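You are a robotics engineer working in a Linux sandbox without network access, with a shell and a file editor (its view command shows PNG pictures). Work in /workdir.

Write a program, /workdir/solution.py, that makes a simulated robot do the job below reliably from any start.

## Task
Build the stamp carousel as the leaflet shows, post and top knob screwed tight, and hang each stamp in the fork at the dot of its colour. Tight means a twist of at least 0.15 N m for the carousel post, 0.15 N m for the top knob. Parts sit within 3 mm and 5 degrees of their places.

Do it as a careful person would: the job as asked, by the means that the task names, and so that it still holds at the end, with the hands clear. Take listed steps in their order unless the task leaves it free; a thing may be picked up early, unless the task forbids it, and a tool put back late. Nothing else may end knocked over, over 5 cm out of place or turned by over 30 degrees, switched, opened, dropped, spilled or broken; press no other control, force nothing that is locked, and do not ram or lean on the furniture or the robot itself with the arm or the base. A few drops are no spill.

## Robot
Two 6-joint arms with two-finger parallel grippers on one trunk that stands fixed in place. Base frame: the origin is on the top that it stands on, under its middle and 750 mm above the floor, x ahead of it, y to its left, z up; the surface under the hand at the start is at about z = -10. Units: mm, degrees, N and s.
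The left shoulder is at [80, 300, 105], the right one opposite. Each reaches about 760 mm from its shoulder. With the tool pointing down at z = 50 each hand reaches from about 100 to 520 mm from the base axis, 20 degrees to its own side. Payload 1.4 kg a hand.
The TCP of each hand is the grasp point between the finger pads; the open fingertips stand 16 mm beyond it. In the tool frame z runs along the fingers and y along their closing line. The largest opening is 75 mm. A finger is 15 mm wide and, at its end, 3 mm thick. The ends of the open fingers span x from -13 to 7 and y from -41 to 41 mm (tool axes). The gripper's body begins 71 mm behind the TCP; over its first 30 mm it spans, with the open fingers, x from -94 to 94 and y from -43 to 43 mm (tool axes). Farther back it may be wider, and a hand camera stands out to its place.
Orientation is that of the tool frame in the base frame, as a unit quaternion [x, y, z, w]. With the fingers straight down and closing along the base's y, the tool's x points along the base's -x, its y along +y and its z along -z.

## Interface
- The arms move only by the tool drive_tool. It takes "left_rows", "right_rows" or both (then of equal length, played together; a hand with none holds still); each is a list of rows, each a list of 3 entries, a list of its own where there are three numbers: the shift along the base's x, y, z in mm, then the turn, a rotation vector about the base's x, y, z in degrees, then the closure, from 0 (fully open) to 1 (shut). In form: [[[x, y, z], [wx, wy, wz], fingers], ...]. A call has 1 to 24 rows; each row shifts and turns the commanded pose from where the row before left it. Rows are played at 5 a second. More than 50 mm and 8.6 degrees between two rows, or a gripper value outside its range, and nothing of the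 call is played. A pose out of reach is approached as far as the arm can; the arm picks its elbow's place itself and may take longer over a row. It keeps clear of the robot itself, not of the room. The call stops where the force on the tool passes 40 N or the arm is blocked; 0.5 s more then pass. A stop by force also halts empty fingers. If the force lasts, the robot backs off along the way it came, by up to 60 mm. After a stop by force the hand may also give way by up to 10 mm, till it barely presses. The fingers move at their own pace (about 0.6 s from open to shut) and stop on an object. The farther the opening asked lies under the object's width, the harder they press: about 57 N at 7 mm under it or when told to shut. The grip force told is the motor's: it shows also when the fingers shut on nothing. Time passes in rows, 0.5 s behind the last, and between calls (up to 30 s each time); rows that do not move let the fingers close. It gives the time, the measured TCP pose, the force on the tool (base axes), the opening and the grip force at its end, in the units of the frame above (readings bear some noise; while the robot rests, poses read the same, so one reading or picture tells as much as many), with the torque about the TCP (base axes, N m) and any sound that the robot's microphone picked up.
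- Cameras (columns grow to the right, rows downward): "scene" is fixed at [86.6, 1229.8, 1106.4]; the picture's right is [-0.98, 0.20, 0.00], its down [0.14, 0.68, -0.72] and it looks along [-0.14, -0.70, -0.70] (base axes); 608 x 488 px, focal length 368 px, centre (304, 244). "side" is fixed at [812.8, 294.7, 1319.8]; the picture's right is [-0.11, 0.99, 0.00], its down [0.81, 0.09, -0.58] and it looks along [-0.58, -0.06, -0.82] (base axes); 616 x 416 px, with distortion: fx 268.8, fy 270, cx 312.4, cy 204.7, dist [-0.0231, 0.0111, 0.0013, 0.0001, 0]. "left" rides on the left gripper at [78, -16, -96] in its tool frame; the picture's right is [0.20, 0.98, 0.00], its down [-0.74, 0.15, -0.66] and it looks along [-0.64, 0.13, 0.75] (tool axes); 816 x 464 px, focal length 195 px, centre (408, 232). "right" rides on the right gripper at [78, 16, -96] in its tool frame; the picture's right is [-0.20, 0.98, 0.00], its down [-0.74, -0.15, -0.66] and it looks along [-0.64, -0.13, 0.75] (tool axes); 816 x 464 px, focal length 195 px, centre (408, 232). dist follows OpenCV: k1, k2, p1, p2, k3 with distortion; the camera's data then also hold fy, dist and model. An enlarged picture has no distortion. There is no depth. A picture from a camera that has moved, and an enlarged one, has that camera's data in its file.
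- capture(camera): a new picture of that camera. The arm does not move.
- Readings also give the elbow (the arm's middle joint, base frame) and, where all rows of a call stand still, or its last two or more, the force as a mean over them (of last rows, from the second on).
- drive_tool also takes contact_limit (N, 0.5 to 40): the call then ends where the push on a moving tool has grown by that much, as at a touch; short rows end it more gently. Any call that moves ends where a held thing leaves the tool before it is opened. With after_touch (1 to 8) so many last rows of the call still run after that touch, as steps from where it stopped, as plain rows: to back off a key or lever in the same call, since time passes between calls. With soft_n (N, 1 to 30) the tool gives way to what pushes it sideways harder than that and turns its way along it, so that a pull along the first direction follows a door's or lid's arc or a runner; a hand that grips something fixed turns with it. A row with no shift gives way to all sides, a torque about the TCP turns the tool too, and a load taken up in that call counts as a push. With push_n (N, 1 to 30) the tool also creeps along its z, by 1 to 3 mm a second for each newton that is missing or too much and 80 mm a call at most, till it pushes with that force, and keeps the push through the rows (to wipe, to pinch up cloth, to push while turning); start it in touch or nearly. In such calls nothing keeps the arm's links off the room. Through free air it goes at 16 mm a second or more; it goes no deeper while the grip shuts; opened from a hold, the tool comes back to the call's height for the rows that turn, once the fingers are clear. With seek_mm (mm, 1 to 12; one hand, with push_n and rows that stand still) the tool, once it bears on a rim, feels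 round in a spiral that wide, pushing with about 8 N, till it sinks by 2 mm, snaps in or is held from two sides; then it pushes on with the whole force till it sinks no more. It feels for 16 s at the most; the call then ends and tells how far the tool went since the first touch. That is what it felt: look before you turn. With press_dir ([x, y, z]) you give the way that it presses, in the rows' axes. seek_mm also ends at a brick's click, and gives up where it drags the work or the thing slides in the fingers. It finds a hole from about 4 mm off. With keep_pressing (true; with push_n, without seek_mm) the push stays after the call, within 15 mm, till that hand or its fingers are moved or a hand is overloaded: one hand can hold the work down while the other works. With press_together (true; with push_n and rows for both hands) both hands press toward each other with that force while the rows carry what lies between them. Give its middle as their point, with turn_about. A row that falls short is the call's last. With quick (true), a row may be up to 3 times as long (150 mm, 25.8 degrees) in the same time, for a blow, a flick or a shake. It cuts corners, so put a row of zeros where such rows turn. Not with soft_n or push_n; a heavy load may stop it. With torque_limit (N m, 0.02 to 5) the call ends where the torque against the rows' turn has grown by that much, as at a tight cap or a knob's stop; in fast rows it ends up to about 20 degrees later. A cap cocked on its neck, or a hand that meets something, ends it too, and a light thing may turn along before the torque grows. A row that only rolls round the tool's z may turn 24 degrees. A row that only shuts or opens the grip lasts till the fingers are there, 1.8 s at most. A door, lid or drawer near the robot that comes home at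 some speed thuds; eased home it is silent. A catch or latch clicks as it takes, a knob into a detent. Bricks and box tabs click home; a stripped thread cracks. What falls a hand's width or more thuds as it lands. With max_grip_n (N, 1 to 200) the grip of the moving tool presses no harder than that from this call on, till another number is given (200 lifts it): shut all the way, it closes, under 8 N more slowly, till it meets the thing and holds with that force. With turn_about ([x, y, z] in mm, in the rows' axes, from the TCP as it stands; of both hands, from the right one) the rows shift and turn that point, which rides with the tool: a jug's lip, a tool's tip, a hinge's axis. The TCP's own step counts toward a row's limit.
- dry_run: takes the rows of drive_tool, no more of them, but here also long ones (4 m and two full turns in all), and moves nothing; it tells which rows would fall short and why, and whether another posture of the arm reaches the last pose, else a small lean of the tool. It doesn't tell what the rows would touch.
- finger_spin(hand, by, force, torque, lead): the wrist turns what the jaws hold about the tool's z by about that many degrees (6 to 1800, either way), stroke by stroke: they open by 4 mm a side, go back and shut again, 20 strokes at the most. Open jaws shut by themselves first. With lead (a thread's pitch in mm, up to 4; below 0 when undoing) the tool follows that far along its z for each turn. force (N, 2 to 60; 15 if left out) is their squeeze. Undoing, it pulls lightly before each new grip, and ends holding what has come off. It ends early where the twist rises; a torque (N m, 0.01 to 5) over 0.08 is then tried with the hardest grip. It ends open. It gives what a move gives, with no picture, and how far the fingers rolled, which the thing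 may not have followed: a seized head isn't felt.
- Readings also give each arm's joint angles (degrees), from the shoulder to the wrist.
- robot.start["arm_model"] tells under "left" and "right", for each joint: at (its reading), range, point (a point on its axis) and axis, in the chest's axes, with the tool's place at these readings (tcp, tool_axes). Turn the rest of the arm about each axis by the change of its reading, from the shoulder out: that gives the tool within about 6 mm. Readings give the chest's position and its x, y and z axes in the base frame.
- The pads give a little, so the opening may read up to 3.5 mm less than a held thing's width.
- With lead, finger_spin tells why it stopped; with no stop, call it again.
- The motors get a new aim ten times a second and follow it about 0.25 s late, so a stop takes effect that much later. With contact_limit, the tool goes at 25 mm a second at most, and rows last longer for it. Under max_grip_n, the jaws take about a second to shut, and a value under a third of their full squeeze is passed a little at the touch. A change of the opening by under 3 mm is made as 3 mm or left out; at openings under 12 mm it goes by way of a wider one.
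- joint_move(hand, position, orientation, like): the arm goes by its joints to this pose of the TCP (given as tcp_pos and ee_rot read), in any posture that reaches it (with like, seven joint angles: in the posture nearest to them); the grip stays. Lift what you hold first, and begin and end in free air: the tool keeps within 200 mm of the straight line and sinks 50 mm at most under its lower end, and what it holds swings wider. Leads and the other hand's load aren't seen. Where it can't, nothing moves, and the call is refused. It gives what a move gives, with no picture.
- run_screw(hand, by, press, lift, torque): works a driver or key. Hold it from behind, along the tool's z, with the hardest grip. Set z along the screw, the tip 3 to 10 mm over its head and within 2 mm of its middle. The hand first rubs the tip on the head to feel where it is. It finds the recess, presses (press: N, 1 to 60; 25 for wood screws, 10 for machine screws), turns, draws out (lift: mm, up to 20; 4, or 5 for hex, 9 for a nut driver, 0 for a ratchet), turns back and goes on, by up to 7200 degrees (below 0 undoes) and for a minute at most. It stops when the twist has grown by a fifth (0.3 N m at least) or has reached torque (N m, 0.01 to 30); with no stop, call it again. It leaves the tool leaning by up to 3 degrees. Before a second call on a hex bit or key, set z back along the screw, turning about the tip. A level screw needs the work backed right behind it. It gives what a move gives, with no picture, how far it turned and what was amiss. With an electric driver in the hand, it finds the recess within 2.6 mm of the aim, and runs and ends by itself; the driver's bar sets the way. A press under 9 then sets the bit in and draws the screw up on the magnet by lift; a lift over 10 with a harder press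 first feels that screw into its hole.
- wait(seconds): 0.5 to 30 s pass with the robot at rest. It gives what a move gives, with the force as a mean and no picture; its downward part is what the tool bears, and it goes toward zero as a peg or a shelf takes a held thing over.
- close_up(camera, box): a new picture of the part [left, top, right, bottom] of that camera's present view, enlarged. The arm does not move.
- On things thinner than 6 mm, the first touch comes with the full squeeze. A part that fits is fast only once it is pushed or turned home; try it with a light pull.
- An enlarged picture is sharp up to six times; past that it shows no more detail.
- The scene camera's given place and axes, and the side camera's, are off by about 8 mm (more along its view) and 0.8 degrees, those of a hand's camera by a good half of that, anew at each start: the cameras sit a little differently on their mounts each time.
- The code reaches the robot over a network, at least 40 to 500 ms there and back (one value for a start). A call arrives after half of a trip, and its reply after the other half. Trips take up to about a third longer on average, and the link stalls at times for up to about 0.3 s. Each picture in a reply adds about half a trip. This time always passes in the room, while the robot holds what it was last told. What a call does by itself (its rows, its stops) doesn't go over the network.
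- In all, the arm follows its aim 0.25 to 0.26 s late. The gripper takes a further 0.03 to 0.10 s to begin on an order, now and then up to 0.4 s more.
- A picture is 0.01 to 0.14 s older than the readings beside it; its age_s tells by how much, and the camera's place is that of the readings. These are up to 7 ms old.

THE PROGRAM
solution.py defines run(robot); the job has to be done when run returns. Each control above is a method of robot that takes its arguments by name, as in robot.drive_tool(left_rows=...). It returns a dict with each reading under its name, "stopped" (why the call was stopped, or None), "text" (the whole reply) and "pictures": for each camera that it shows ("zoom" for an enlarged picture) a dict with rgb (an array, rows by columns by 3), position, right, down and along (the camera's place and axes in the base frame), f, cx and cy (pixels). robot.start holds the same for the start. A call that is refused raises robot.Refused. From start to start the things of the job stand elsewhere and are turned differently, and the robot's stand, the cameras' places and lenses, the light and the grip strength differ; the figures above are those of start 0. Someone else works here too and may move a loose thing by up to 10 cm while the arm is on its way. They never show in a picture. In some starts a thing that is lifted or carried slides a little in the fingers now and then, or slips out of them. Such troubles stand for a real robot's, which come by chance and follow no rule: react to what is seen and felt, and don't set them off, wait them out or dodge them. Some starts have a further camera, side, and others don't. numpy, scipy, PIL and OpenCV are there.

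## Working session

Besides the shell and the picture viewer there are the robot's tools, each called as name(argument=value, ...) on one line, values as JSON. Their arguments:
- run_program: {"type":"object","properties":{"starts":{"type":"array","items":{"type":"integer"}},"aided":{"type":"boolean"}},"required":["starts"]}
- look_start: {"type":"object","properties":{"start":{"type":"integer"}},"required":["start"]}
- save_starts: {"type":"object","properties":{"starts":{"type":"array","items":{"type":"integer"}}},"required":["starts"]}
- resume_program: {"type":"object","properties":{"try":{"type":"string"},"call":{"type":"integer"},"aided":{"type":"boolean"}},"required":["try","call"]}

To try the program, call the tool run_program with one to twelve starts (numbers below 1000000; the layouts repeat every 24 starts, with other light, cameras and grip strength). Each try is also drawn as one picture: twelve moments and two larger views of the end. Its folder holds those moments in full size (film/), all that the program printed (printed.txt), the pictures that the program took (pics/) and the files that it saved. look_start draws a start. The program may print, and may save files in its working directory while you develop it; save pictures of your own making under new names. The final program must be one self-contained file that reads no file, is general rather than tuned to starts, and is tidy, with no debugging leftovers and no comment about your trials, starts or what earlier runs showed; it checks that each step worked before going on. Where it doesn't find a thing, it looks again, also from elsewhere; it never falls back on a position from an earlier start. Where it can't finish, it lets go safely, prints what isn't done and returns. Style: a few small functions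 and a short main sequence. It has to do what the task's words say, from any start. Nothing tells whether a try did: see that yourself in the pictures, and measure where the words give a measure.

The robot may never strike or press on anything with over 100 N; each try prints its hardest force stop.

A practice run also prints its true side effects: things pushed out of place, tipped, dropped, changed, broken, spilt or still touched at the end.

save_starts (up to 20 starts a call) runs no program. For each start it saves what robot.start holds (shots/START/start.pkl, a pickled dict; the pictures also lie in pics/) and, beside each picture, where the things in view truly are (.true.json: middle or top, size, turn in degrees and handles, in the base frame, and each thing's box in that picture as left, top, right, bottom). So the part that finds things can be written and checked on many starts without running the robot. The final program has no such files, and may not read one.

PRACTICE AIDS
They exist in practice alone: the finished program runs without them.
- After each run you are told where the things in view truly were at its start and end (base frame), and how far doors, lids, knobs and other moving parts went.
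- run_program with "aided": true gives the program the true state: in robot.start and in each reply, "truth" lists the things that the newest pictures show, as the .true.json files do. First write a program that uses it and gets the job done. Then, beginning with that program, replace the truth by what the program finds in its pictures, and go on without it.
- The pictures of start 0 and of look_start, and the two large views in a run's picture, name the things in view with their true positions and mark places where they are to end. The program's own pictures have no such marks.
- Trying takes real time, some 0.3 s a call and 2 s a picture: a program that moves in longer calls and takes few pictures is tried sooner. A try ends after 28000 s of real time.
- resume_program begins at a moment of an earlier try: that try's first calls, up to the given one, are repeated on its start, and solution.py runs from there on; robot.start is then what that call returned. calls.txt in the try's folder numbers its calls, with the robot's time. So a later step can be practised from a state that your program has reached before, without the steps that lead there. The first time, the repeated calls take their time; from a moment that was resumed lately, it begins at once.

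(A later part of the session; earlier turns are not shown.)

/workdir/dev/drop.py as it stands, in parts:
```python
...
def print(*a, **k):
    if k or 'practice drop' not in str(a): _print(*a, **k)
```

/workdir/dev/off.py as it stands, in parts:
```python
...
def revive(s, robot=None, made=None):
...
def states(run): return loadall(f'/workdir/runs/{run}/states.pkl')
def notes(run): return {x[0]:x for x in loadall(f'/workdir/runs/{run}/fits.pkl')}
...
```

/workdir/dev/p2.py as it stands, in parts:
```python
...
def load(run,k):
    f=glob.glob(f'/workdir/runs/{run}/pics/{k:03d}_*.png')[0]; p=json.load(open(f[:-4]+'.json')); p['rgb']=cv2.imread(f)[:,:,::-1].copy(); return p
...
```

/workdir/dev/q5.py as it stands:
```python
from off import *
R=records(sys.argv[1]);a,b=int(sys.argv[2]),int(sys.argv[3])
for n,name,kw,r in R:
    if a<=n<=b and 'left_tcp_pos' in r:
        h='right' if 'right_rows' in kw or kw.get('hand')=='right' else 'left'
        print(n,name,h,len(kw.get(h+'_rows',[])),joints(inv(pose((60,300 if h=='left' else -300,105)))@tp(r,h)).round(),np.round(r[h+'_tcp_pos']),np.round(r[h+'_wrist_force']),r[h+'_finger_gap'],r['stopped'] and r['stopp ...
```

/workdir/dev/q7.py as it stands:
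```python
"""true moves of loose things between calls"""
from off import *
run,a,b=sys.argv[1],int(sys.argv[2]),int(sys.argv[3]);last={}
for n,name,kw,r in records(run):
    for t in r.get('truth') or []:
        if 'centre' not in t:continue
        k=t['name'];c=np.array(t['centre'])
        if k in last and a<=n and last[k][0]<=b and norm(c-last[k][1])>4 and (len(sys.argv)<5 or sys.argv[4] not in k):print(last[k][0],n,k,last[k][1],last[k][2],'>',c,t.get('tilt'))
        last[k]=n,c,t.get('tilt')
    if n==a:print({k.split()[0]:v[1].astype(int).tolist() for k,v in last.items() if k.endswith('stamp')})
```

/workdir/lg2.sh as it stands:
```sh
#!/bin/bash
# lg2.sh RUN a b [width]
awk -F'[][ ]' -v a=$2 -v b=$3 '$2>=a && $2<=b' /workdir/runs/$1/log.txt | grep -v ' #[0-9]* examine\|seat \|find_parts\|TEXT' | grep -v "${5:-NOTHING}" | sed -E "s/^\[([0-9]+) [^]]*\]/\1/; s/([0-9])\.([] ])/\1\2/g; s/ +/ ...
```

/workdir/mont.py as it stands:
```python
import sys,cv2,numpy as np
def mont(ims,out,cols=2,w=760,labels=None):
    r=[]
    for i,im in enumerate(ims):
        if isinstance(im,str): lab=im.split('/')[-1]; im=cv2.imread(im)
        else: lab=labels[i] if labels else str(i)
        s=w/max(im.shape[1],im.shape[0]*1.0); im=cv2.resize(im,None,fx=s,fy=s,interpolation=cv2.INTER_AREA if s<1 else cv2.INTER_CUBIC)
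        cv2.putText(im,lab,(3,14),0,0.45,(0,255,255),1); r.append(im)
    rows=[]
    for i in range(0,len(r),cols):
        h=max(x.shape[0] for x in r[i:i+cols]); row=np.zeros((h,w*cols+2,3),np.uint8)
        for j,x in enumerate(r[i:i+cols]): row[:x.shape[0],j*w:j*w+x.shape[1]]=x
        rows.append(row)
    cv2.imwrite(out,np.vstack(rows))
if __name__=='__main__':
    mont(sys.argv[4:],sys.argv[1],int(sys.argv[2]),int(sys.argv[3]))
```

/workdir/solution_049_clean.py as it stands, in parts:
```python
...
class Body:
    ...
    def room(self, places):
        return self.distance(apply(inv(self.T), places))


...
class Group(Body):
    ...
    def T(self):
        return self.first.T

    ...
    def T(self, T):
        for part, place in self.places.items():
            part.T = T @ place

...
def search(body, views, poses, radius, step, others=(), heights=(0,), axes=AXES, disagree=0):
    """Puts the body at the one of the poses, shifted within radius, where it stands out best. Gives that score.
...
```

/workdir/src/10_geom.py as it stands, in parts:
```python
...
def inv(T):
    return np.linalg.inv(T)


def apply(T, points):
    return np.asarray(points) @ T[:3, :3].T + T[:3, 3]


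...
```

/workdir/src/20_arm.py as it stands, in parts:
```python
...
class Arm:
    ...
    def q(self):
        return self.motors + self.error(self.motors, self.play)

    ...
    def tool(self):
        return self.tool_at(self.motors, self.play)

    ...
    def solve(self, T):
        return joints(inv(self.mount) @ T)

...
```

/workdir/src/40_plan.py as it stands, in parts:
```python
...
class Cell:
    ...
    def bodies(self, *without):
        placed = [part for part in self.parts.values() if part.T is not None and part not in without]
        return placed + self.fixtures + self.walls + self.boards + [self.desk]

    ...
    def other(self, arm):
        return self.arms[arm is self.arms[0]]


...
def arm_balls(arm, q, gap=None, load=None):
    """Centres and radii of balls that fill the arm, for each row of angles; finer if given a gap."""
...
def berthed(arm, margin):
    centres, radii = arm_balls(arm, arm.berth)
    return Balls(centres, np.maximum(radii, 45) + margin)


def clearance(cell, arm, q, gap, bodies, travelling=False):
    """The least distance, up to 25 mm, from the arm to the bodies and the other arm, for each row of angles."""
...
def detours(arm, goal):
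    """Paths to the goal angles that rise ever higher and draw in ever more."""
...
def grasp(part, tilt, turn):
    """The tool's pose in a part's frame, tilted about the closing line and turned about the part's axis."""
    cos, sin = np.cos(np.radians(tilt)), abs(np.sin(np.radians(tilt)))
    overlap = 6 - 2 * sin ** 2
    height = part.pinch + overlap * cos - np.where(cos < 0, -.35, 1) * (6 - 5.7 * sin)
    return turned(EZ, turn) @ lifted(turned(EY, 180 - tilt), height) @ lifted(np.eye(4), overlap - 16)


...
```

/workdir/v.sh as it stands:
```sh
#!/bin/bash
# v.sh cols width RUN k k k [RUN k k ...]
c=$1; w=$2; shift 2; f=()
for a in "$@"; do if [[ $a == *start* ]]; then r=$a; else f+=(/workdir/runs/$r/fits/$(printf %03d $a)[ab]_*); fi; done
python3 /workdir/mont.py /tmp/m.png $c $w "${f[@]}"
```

```bash
cd /workdir && ./lg2.sh 051_start347 1399 1416 170 "tried\|check_seat\|refit_stack\|fit_furn" | uniq -c | head -24; cd dev; cat > r8.py <<'E'
from off import *
def why(cell,arm,q):
    c,r=arm_balls(arm,q,max(arm.gap,arm.opening),arm.load);o=[]
    for i,b in enumerate(cell.bodies(arm.load)+[berthed(cell.other(arm),20)]):
        e=b.room(c)-r
        if e.min()<14:o.append((getattr(b,'name',type(b).__name__),b.T[:3,3].round().tolist(),round(float(e.min())),int(np.unravel_index(e.argmin(),e.shape)[-1])))
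    return o
def stuck():
  for run,n in(('051_start351',1284),('051_start347',1400)):
    s=[s for s in states(run) if s[1][0]=='recover' and s[0]>=n][0];cell=revive(s[2]);yield run,s[0],cell,cell.arms[0]
if __name__=='__main__':
  for run,n,cell,arm in stuck():
    print(run,n,arm.q.round(),arm.tool[:3,3].round(),arm.load and arm.load.name,why(cell,arm,arm.q))
    P=list(detours(arm,arm.berth));C=[clearance(cell,arm,p,max(arm.gap,arm.opening),cell.bodies(arm.load),True) for p in P];k=np.argmax([c.min() for c in C])
    print(C[k].round()[:24],why(cell,arm,P[k][C[k].argmin()]))
E
python3 r8.py
```

```text
      1 1399 examine orange stamp [14 176 20] off 6.0 FOUND err [-1 2 -1] y1 t103 lean 103 votes [-0.4, 0.0]
      1 1399 DONE recover orange stamp:[4.0, 179.0, 13.0] y121.0 t103
      1 1399 BEGIN install orange stamp
      1 1399 TROUBLE no grasp within reach ['build,attempt,install,hang,fetch,set_aside,cheapest']
      2 1399 TROUBLE no grasp within reach ['attempt,install,hang,fetch,set_aside,drag_out,cheapest']
      1 1399 grasp drag_out left -40 210 cost -57
      1 1401 #339 refit orange stamp 0.51 at [24.2 153.7 22] lean 104.9 moved [-1.4 -5.1 0.5 -1.7 -0.5 -1.4] err [-1 -3 -2] y-3 t103
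      1 1403 rock settle [1.5 177.4 22.5] [-1.4 0.9 6.9 0.3 -0.3 -0.4] [1 0 5] 74.0
      1 1404 rock settle [2.3 177 22.1] [-0.7 0.4 6.4 0.3 0.1 -0.1] [-3 2 6] 74.0
      1 1405 rock settle [2.5 176.8 21.8] [-0.5 0.2 6.2 -0.1 -0.2 -0.2] [-4 1 7] 74.0
      1 1406 rock settle [2.6 176.7 22] [-0.4 0.1 6.4 0 -0.2 -0.2] [-2 2 9] 74.0
      1 1407 rock settle [2.7 176.6 21.8] [-0.3 0 6.2 -0.2 -0.4 -0.2] [-4 0 9] 74.0
      1 1408 rock settle [2.9 176.4 21.6] [-0.1 -0.2 6 -0.3 -0.5 -0.2] [-4 1 10] 74.0
      1 1409 rock settle [3.1 176.3 21.3] [0.2 -0.3 5.6 -0.3 -0.2 -0.1] [-3 1 9] 74.0
      1 1410 rock settle [3.3 176 21.4] [0.3 -0.6 5.8 -0.2 -0.5 -0.2] [-3 2 12] 74.0
      1 1411 rock settle [3.3 176.1 21.5] [0.4 -0.5 5.9 -0.1 -0.5 -0] [-4 2 11] 73.8
      1 1412 rock settle [3.5 176.3 21.4] [0.6 -0.3 5.7 -0.3 -0.4 -0] [-2 2 11] 74.0
      1 1416 BEGIN recover orange stamp
051_start351 1284 [-138.   28.    7.   78.    8.   18.] [-99. 109.  48.] orange stamp []
[ 25.  25.  25.  25.  25.  25.  25.  25.   5. -10. -16. -13.  -2.  13.  18.  25.  25.  25.  25.  25.  25.  25.  23.  21.] [('pillar', [0.0, 0.0, 85.0], -16, 8)]
051_start347 1416 [-137.   38.    5.   86.    7.    9.] [-79. 132.  30.] None []
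[ 24.  25.  25.  25.  25.  15.   4.  -5. -10. -23. -19. -16. -13. -10. -10. -14. -11.  -3.   5.   7.  10.  12.  14.  16.] [('Box', [60.0, 300.0, 0.0], -6, 34), ('pillar', [60.0, 300.0, 0.0], -23, 33)]
```

```bash
cd /workdir/dev && cat > r9.py <<'E'
from off import *
import re
def blocked(run,m):
    L=[l for l in open(f'/workdir/runs/{run}/log.txt') if l[0]=='[' and int(l[1:].split()[0])<m]
    g=[l for l in L if ' grasp ' in l and 'cost' in l][-1].split();n=int(g[0][1:]);tilt,turn=int(g[6]),int(g[7])
    k=int(re.search(r'#(\d+)',[l for l in L if re.search(r'#\d+ refit ',l)][-1])[1]);N=notes(run)[k];name,T1=N[1][0];T0=N[6]
    s=[s for s in states(run) if s[1][0]=='recover' and s[0]>=m][0]
    cell=revive(s[2]);p=cell.parts[name];arm=cell.arms[g[5]=='right']
    print(run,m,name,tilt,turn,'sunk',[round(float(-b.room(apply(T,p.outline)).min()),1) for T in(T0,T1) for b in cell.boards+[cell.desk]])
    for w,tool in(('planned',T0@grasp(p,tilt,turn)),('goal',T1@grasp(p,tilt,turn)),('stopped',arm.tool)):
        q=arm.solve(tool);c,r=arm_balls(arm,q,p.width+16);o=[]
        for b in cell.bodies()+cell.pegs:
            e=b.room(c)-r
            if e.min()<10:o.append((getattr(b,'name',type(b).__name__)+'*'*(b is cell.desk),round(float(e.min()),1),apply(inv(tool),c[e.argmin()]).round().tolist()))
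        print('  ',w,tool[:3,3].round(),q.round(),'y',tool[:3,1].round(2),'z',tool[:3,2].round(2),o)
for a in sys.argv[1:]:blocked(a.split(':')[0],int(a.split(':')[1]))
E
python3 r9.py 051_start344:255 051_start351:104 051_start350:212; python3 q5.py 051_start344 252 258; python3 q7.py 051_start344 250 275;  cd ..; ./lg2.sh 051_start351 96 104; ./lg2.sh 051_start350 203 212 170 tried; ./v.sh 2 700 051_start344 86 051_start351 $(./lg2.sh 051_start351 96 104 | grep -o '#[0-9]* refit' | tail -1 | tr -dc 0-9)
```

```text
051_start344 255 post -55 105 sunk [-71.5, -287.5, -1.7, -70.9, -290.5, -0.1]
   planned [281. 471.  20.] [ 47. -17.  63.   2. -15.  -4.] y [-0.63  0.73 -0.26] z [ 0.63  0.29 -0.73] [('post', 7.9, [4.0, -18.0, 9.0]), ('Board*', 1.0, [4.0, 18.0, 14.0])]
   goal [285. 474.  19.] [ 47. -15.  62.   2. -14.  -5.] y [-0.64  0.72 -0.26] z [ 0.62  0.29 -0.73] [('post', 8.0, [4.0, -18.0, 9.0]), ('Board*', -0.2, [4.0, 18.0, 14.0])]
   stopped [279. 470.  22.] [ 47. -17.  62.   5. -14.  -5.] y [-0.64  0.72 -0.26] z [ 0.61  0.28 -0.74] [('post', 7.8, [1.0, -18.0, 15.0]), ('Board*', 2.2, [4.0, 18.0, 15.0])]
051_start351 104 post 55 255 sunk [-4.9, -222.9, -3.8, -0.8, -224.9, -1.3]
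   planned [503. 174.  25.] [  1.  34.  11.  28. -35. -94.] y [-0.96 -0.08 -0.26] z [ 0.25 -0.57 -0.78] [('post', 6.3, [-9.0, -18.0, 9.0]), ('Board', 1.5, [-85.0, 36.0, -70.0]), ('Board*', 5.1, [-5.0, 18.0, 15.0])]
   goal [505. 174.  22.] [  1.  36.  10.  28. -36. -94.] y [-0.96 -0.07 -0.26] z [ 0.25 -0.58 -0.77] [('post', 8.0, [4.0, 18.0, 15.0]), ('Board', -2.8, [-85.0, 36.0, -70.0]), ('Board*', 2.2, [-5.0, 18.0, 15.0])]
   stopped [507. 174.  33.] [  1.  35.   9.  29. -36. -94.] y [-0.96 -0.08 -0.26] z [ 0.26 -0.59 -0.77] [('post', 4.1, [-5.0, 18.0, 15.0]), ('Board', 7.0, [-85.0, 36.0, -70.0])]
051_start350 212 post 90 225 sunk [-39.1, -165.0, -5.1, -41.6, -165.1, -1.0]
   planned [541.  96.  24.] [ -9.  62. -43.  58. -43. -28.] y [-0.22  0.68 -0.7 ] z [ 0.06 -0.71 -0.7 ] [('post', 6.9, [-5.0, 18.0, 15.0]), ('Board', 7.1, [-44.0, 25.0, -33.0]), ('Board*', -0.7, [-5.0, 18.0, 15.0]), ('pillar', 1.1, [-61.0, 29.0, -52.0])]
   goal [543.  94.  20.] [ -9.  63. -44.  58. -44. -28.] y [-0.22  0.68 -0.7 ] z [ 0.06 -0.71 -0.7 ] [('post', 8.2, [4.0, -18.0, 14.0]), ('Board', 2.8, [-44.0, 25.0, -33.0]), ('Board*', -4.9, [-5.0, 18.0, 14.0]), ('pillar', -0.6, [-61.0, 29.0, -52.0])]
   stopped [545.  96.  25.] [ -9.  63. -43.  58. -43. -28.] y [-0.22  0.68 -0.7 ] z [ 0.07 -0.71 -0.7 ] [('post', 5.2, [-5.0, 18.0, 14.0]), ('Board', 8.3, [-44.0, 25.0, -33.0]), ('Board*', 0.2, [-5.0, 18.0, 14.0]), ('pillar', 3.8, [-61.0, 29.0, -52.0])]
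252 drive_tool left 12 [ 52. -32.  62.  18. -18.  -1.] [254. 462.  59.] [4. 2. 3.] 31.9 None
254 drive_tool left 24 [ 51. -30.  61.  18. -17.  -2.] [256. 462.  56.] [-1. -0. -1.] 31.9 None
255 drive_tool left 9 [ 47. -17.  63.   3. -15.  -5.] [283. 473.  21.] [-0. -1.  3.] 31.9 stopped in row 7 (left hand): the force 
256 wait left 0 [ 47. -17.  63.   3. -15.  -5.] [283. 473.  21.] [-0.  0.  2.] 31.9 None
257 joint_move left 0 [ 47. -17.  63.   3. -15.  -5.] [283. 473.  21.] [-0. -1.  2.] 31.9 None
258 drive_tool left 9 [ 47. -23.  56.  15. -15.  -5.] [283. 472.  59.] [-2.  1. -5.] 31.9 None
{'red': [154, -22, 33], 'blue': [202, 151, 25], 'green': [213, -60, 33], 'yellow': [132, 118, 33], 'purple': [125, 22, 33], 'white': [297, 66, 25], 'orange': [-21, 129, 25], 'black': [197, 11, 33]}
96 examine spacer [525 503 12] off 8.0 FOUND err [-2 3 -1] y0 t0 lean 0 votes []
96 tried 1.83/0 0.86/89 0.80/86 0.75/88 0.71/31 0.70/35 0.67/35
96 BEGIN install post
96 grasp fetch left 55 255 cost 21
98 #50 refit post 0.69 at [510.7 128.5 14.9] lean 91.9 moved [2.1 0.4 -2.3 -0.7 -0.1 -0.4] err [0 1 2] y0 t91
99 rock settle [491.7 204.8 63] [-0.4 -0 0.4 0 -0.2 0] [1 1 -0] 32.4
102 rock settle [507.4 174.7 34.7] [2.1 0.4 12.4 -0.9 -0.6 0.5] [-2 -1 4] 32.4
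103 rock settle [506.9 174.1 33.4] [1.6 -0.2 11.1 -0.2 -0.7 0.2] [-3 -1 5] 32.4
104 rock settle [507.2 174 33.3] [1.9 -0.3 11 -0.6 -0.2 0.3] [-1 1 7] 32.4
104 TROUBLE the hand is blocked ['install,stack_on,fetch,pick,clasp,reach_for,settle']
104 BEGIN recover post
203 rock settle [543.2 94.1 26.4] [0.4 -0 6.6 -0.7 -0.4 0.2] [-9 0 1] 31.5
204 rock settle [543.3 94.2 26.3] [0.5 0.1 6.6 -1.1 -0 0.1] [-4 2 2] 31.3
205 rock settle [543.1 93.9 26.2] [0.3 -0.2 6.4 -0.6 -0.6 0] [-5 1 3] 31.3
206 rock settle [543.6 93.8 26.2] [0.9 -0.3 6.5 -0.5 0 0] [-5 2 3] 31.3
207 rock settle [543.5 93.9 26.3] [0.7 -0.2 6.5 -0.8 -0.2 0.1] [-4 2 2] 31.3
208 rock settle [543.5 94 26.1] [0.7 -0.1 6.3 -1.1 0.2 -0.1] [-0 1 4] 31.3
209 rock settle [543.6 94 26.1] [0.8 -0.1 6.3 -0.9 -0.2 0.1] [-7 1 3] 31.3
210 rock settle [543.4 93.9 26] [0.7 -0.2 6.3 -0.9 -0.1 0.1] [-0 2 4] 31.3
211 rock settle [543.4 93.7 26] [0.6 -0.4 6.2 -0.8 -0.6 0.1] [-3 2 4] 31.3
212 TROUBLE missed the post ['install,stack_on,fetch,set_aside,pick,clasp,pinch']
212 BEGIN recover post
```

View /tmp/m.png

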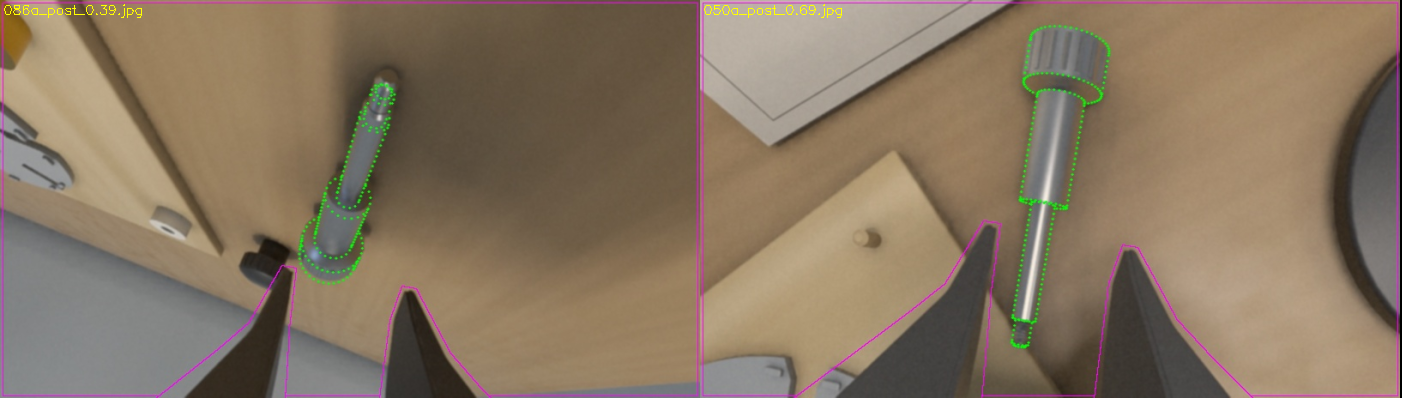

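```bash
cd /workdir && ./lg2.sh 051_start344 1025 1060 150 "tried\|fit_furn" | tail -22; echo; ./lg2.sh 051_start345 1700 1730 150 "tried\|fit_furn" | tail -20; echo; ./lg2.sh 051_start343 1180 1203 150 "tried\|fit_furn" | tail -10; cd dev; python3 q5.py 051_start344 1049 1051; python3 q5.py 051_start345 1723 1725; python3 q5.py 051_start362 733 735;  python3 q5.py 051_start364 541 542; grep -h "TEXT" ../runs/051_start36[24]/log.txt | grep -i reach | cut -c1-300
```

```text
1027 #242 measure_load green stamp 0.74 at [224.1 -68.9 51] lean 99.8 moved [1.5 -0.4 -0.2 -0.9 0.2 -0.2] err [1 0 2] y-1 t100
1030 #243 measure_load green stamp 0.75 at [406.9 336.6 62.7] lean 99.7 moved [0.1 0.1 -0.1 0.1 0.3 0.3] err [-1 1 -0] y-1 t100
1032 rock settle [403.2 381.9 36.4] [-1.1 -0.8 -1.3 -0.2 0.3 -0.1] [-0 1 -2] 22.0
1033 rock touch_down [403.8 382.9 30.1] [-0.5 0.3 0.7 0 -0.1 0.1] [-1 -0 -0] 22.0
1034 rock touch_down [404.8 383.3 29.2] [0.5 0.6 6.1 0.4 -0.4 -0.2] [-1 0 1] 22.0
1037 #244 refit green stamp 0.51 at [410.3 328.6 27.5] lean 96.7 moved [3.7 -6.9 -1.9 3.4 -0.3 1.8] err [-0 -5 5] y-2 t88
1037 grasp fetch left 55 90 cost 27
1039 #245 refit green stamp 0.50 at [411.4 333 23.1] lean 95.2 moved [1.1 4.4 -4.4 1.4 1.1 2.3] err [-1 -1 1] y0 t88
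1040 rock settle [400 418.4 51.9] [0.3 0.7 0.3 0.1 -0.1 -0] [0 -0 -0] 38.8
1042 rock settle [402.4 397 27.3] [-0.7 0.1 0.7 -0 0.2 0.1] [0 1 -0] 38.8
1045 #246 measure_load green stamp 0.32 at [409.8 331.5 46.2] lean 97.7 moved [0.1 0.1 -6.2 -2.9 2.5 0.6] err [-1 -5 8] y-1 t52
1049 rock settle [201.7 128 114.4] [-5.4 -28.8 2 -8.2 0.6 -0.9] [-6 -4 3] 20.9
1050 rock settle [201.1 126.7 108.1] [-6 -30.2 -4.3 -8 1.3 -0.5] [-8 -8 2] 20.9
1051 rock settle [200.5 127.8 106.2] [-6.5 -29 -6.2 -8.2 1.8 -0.3] [-6 -4 1] 20.9
1051 TROUBLE the hand is blocked ['build,attempt,install,hang,steer,hover,settle']
1051 BEGIN recover green stamp
1059 #247 measure_load green stamp 0.28 at [233.7 365.9 33.7] lean 7.2 moved [-1.1 -4.6 11.3 -7.6 1.4 1.7] err [-8 -6 -1] y3 t69
1059 TROUBLE the green stamp has slipped ['build,attempt,recover,free_hand,leave_load,put_down,measure_load']

1706 #414 refit_stack wheel 0.55 at [371.7 239.3 80.5] lean 0.6 moved [-0.5 1.5 -0.4 1.6 0 -4.2] err [-1 1 1] y0 t0
1708 rock settle [386.1 180.1 115.4] [0.8 -3.1 1 -0.7 -0.3 0] [-1 -0 -3] 21.2
1709 rock settle [386.2 180.3 115.7] [0.8 -2.9 1.3 -0.7 -0.3 -0.7] [0 0 -1] 21.2
1710 rock settle [386.1 180.8 115.9] [0.7 -2.4 1.5 -0.5 -0.2 -0.3] [1 -2 -0] 21.2
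1711 rock settle [385.6 180.6 115.9] [0.2 -2.6 1.5 -0.5 -0.2 -0.3] [2 -1 0] 21.2
1712 rock settle [386 180.9 116] [0.6 -2.3 1.6 -0.6 -0.2 -0.5] [4 -2 2] 21.2
1713 #415 refit_stack wheel 0.59 at [372.3 241.1 80.9] lean 0.5 moved [0.6 1.8 0.4 0.2 -0.2 -1.4] err [-1 3 1] y1 t0
1714 rock settle [385.2 181.3 115.8] [0.6 -3.9 1.1 -0.9 -0.3 -0.7] [1 -2 -1] 21.2
1715 rock settle [385.9 181.5 116] [1.3 -3.7 1.3 -0.8 -0.2 -0.5] [3 -1 -0] 21.2
1716 rock settle [384.6 181.6 116.2] [-0 -3.5 1.5 -1 -0.1 -0.6] [-2 -2 -2] 21.2
1717 rock settle [384.6 181.5 116.3] [-0 -3.7 1.6 -0.7 -0.2 -0.7] [0 -2 -2] 21.2
1718 rock settle [384.6 181.5 116.5] [-0 -3.6 1.8 -0.7 -0.1 -0.4] [-0 -3 -1] 21.2
1719 rock settle [386.2 181.9 116.4] [1.6 -3.3 1.7 -0.6 -0.5 -0.3] [1 -2 -1] 21.2
1720 rock settle [386.5 182.1 116.3] [1.8 -3 1.6 -0.5 -0.8 -0.2] [2 -4 -1] 21.2
1721 #416 refit_stack wheel 0.57 at [372.2 241.9 80.7] lean 0.6 moved [-0.1 0.8 -0.2 0.2 -0 1.1] err [-1 3 1] y1 t0
1723 rock settle [390.7 183.7 113.4] [5.6 -4.6 6.6 -1 -1.9 -0.3] [4 -4 2] 21.2
1724 rock settle [390.5 183.9 113.2] [5.4 -4.4 6.4 -1 -1.7 -0.6] [2 -3 -0] 21.2
1725 rock settle [390.7 184.1 112.5] [5.5 -4.2 5.7 -0.9 -1.5 -0.5] [4 -4 2] 21.2
1725 TROUBLE the hand is blocked ['build,attempt,install,hang,steer,hover,settle']
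1725 BEGIN recover white stamp

1190 rock settle [404.6 266.7 114.7] [0.5 -1.6 -0.4 -0 -0.3 -0] [2 0 -1] 21.0
1191 #264 refit_stack wheel 0.37 at [369.6 169.7 82.5] lean 3.1 moved [-1.1 -1.8 -0.1 0 0.3 0.2] err [-3 -2 3] y0 t4
1192 #265 measure_load black stamp 0.48 at [422.6 258.7 52] lean 2.9 moved [-1.5 1.3 -0.3 1 0.7 0.5] err [2 -3 -2] y-0 t5
1194 rock settle [387.4 239.3 109.9] [-0.2 0.3 -2.4 -0.2 0.3 0] [1 0 1] 21.0
1195 rock settle [388.2 238.6 111.7] [0.6 -0.3 -0.6 -0 0.2 -0] [2 1 1] 21.0
1196 #266 refit_stack wheel 0.42 at [371.9 166.1 82.3] lean 3.3 moved [2.3 -3.6 -0.2 -0.7 0.2 0.7] err [-0 -5 3] y-3 t4
1198 rock settle [388.2 236.8 104.2] [0.7 1.7 0.4 0.4 -0.4 0.3] [-0 -1 -3] 21.0
1199 #267 refit_stack wheel 0.35 at [371.8 166.3 81.6] lean 2.7 moved [-0.1 0.2 -0.7 0.6 0.4 1.2] err [-0 -5 2] y-2 t4
1199 TROUBLE the carousel is not where it was ['run,build,attempt,install,hang,steer,refit_stack']
1199 BEGIN recover black stamp
1049 drive_tool left 24 [ -79.  -11.   36.   74.   52. -110.] [202. 125. 107.] [-6. -4.  3.] 20.9 None
1050 drive_tool left 24 [ -79.  -11.   37.   73.   51. -110.] [201. 123. 100.] [-8. -8.  2.] 20.9 None
1051 drive_tool left 24 [ -78.  -11.   37.   72.   51. -110.] [201. 124.  98.] [-6. -4.  1.] 20.9 None
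1723 drive_tool left 24 [-13.  -8.  33.  27. -19.  22.] [388. 184. 106.] [ 4. -4.  2.] 21.2 None
1724 drive_tool left 24 [-13.  -8.  33.  27. -19.  22.] [388. 184. 106.] [ 2. -3. -0.] 21.2 None
1725 drive_tool left 24 [-13.  -8.  33.  27. -19.  22.] [388. 185. 105.] [ 4. -4.  2.] 21.2 None
734 drive_tool right 7 [ 83.  23.  19.  -2. -13.  49.] [128. 209.  48.] [ 3.  9. -2.] 46.2 None
735 drive_tool right 24 [ 83.  22.  20.  -3. -12.  49.] [126. 208.  53.] [  1. -10.  -1.] 46.2 None
541 drive_tool right 1 [ -0. -21.  15.  65.   1.   1.] [ 308. -299.  206.] [4. 1. 4.] 39.6 None
542 drive_tool left 11 [-25. -18.  51.  69.  -7. -40.] [127. 215.  51.] [2. 1. 1.] 38.0 None
[735 2026s cpu213] TEXT drive_tool right hand out of reach, approached as far as the arm can: row 3 (row 3: the arm would meet the robot's body; short by 8.0 mm and 2.0 degrees)
[542 1397s cpu118] TEXT drive_tool left hand out of reach, approached as far as the arm can: row 7 (row 7: the arm would meet the robot's body; short by 10.0 mm and 2.0 degrees)
```

```bash
cd /workdir; ls; wc -l src/*.py
```

```text
__pycache__
dev
ed.py
l.sh
lay.py
lg.sh
lg2.sh
lint.py
mk.sh
mont.py
pics
plan.py
pv.py
r.sh
runs
shots
solution.py
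solution_035_clean.py
solution_037_clean.py
solution_046_clean.py
solution_049_clean.py
src
src_bak22
src_bak25
src_bak28
src_bak31
src_bak34
src_bak35
src_bak37
src_bak43
src_bak46
src_bak49
src_bak51
start0
v.sh
  126 src/10_geom.py
   56 src/15_kin.py
  168 src/20_arm.py
  207 src/25_parts.py
  194 src/30_view.py
  108 src/35_calib.py
  231 src/40_plan.py
   91 src/50_survey.py
  139 src/55_find.py
  254 src/60_skills.py
  176 src/70_build.py
  168 src/80_main.py
 1918 total
```

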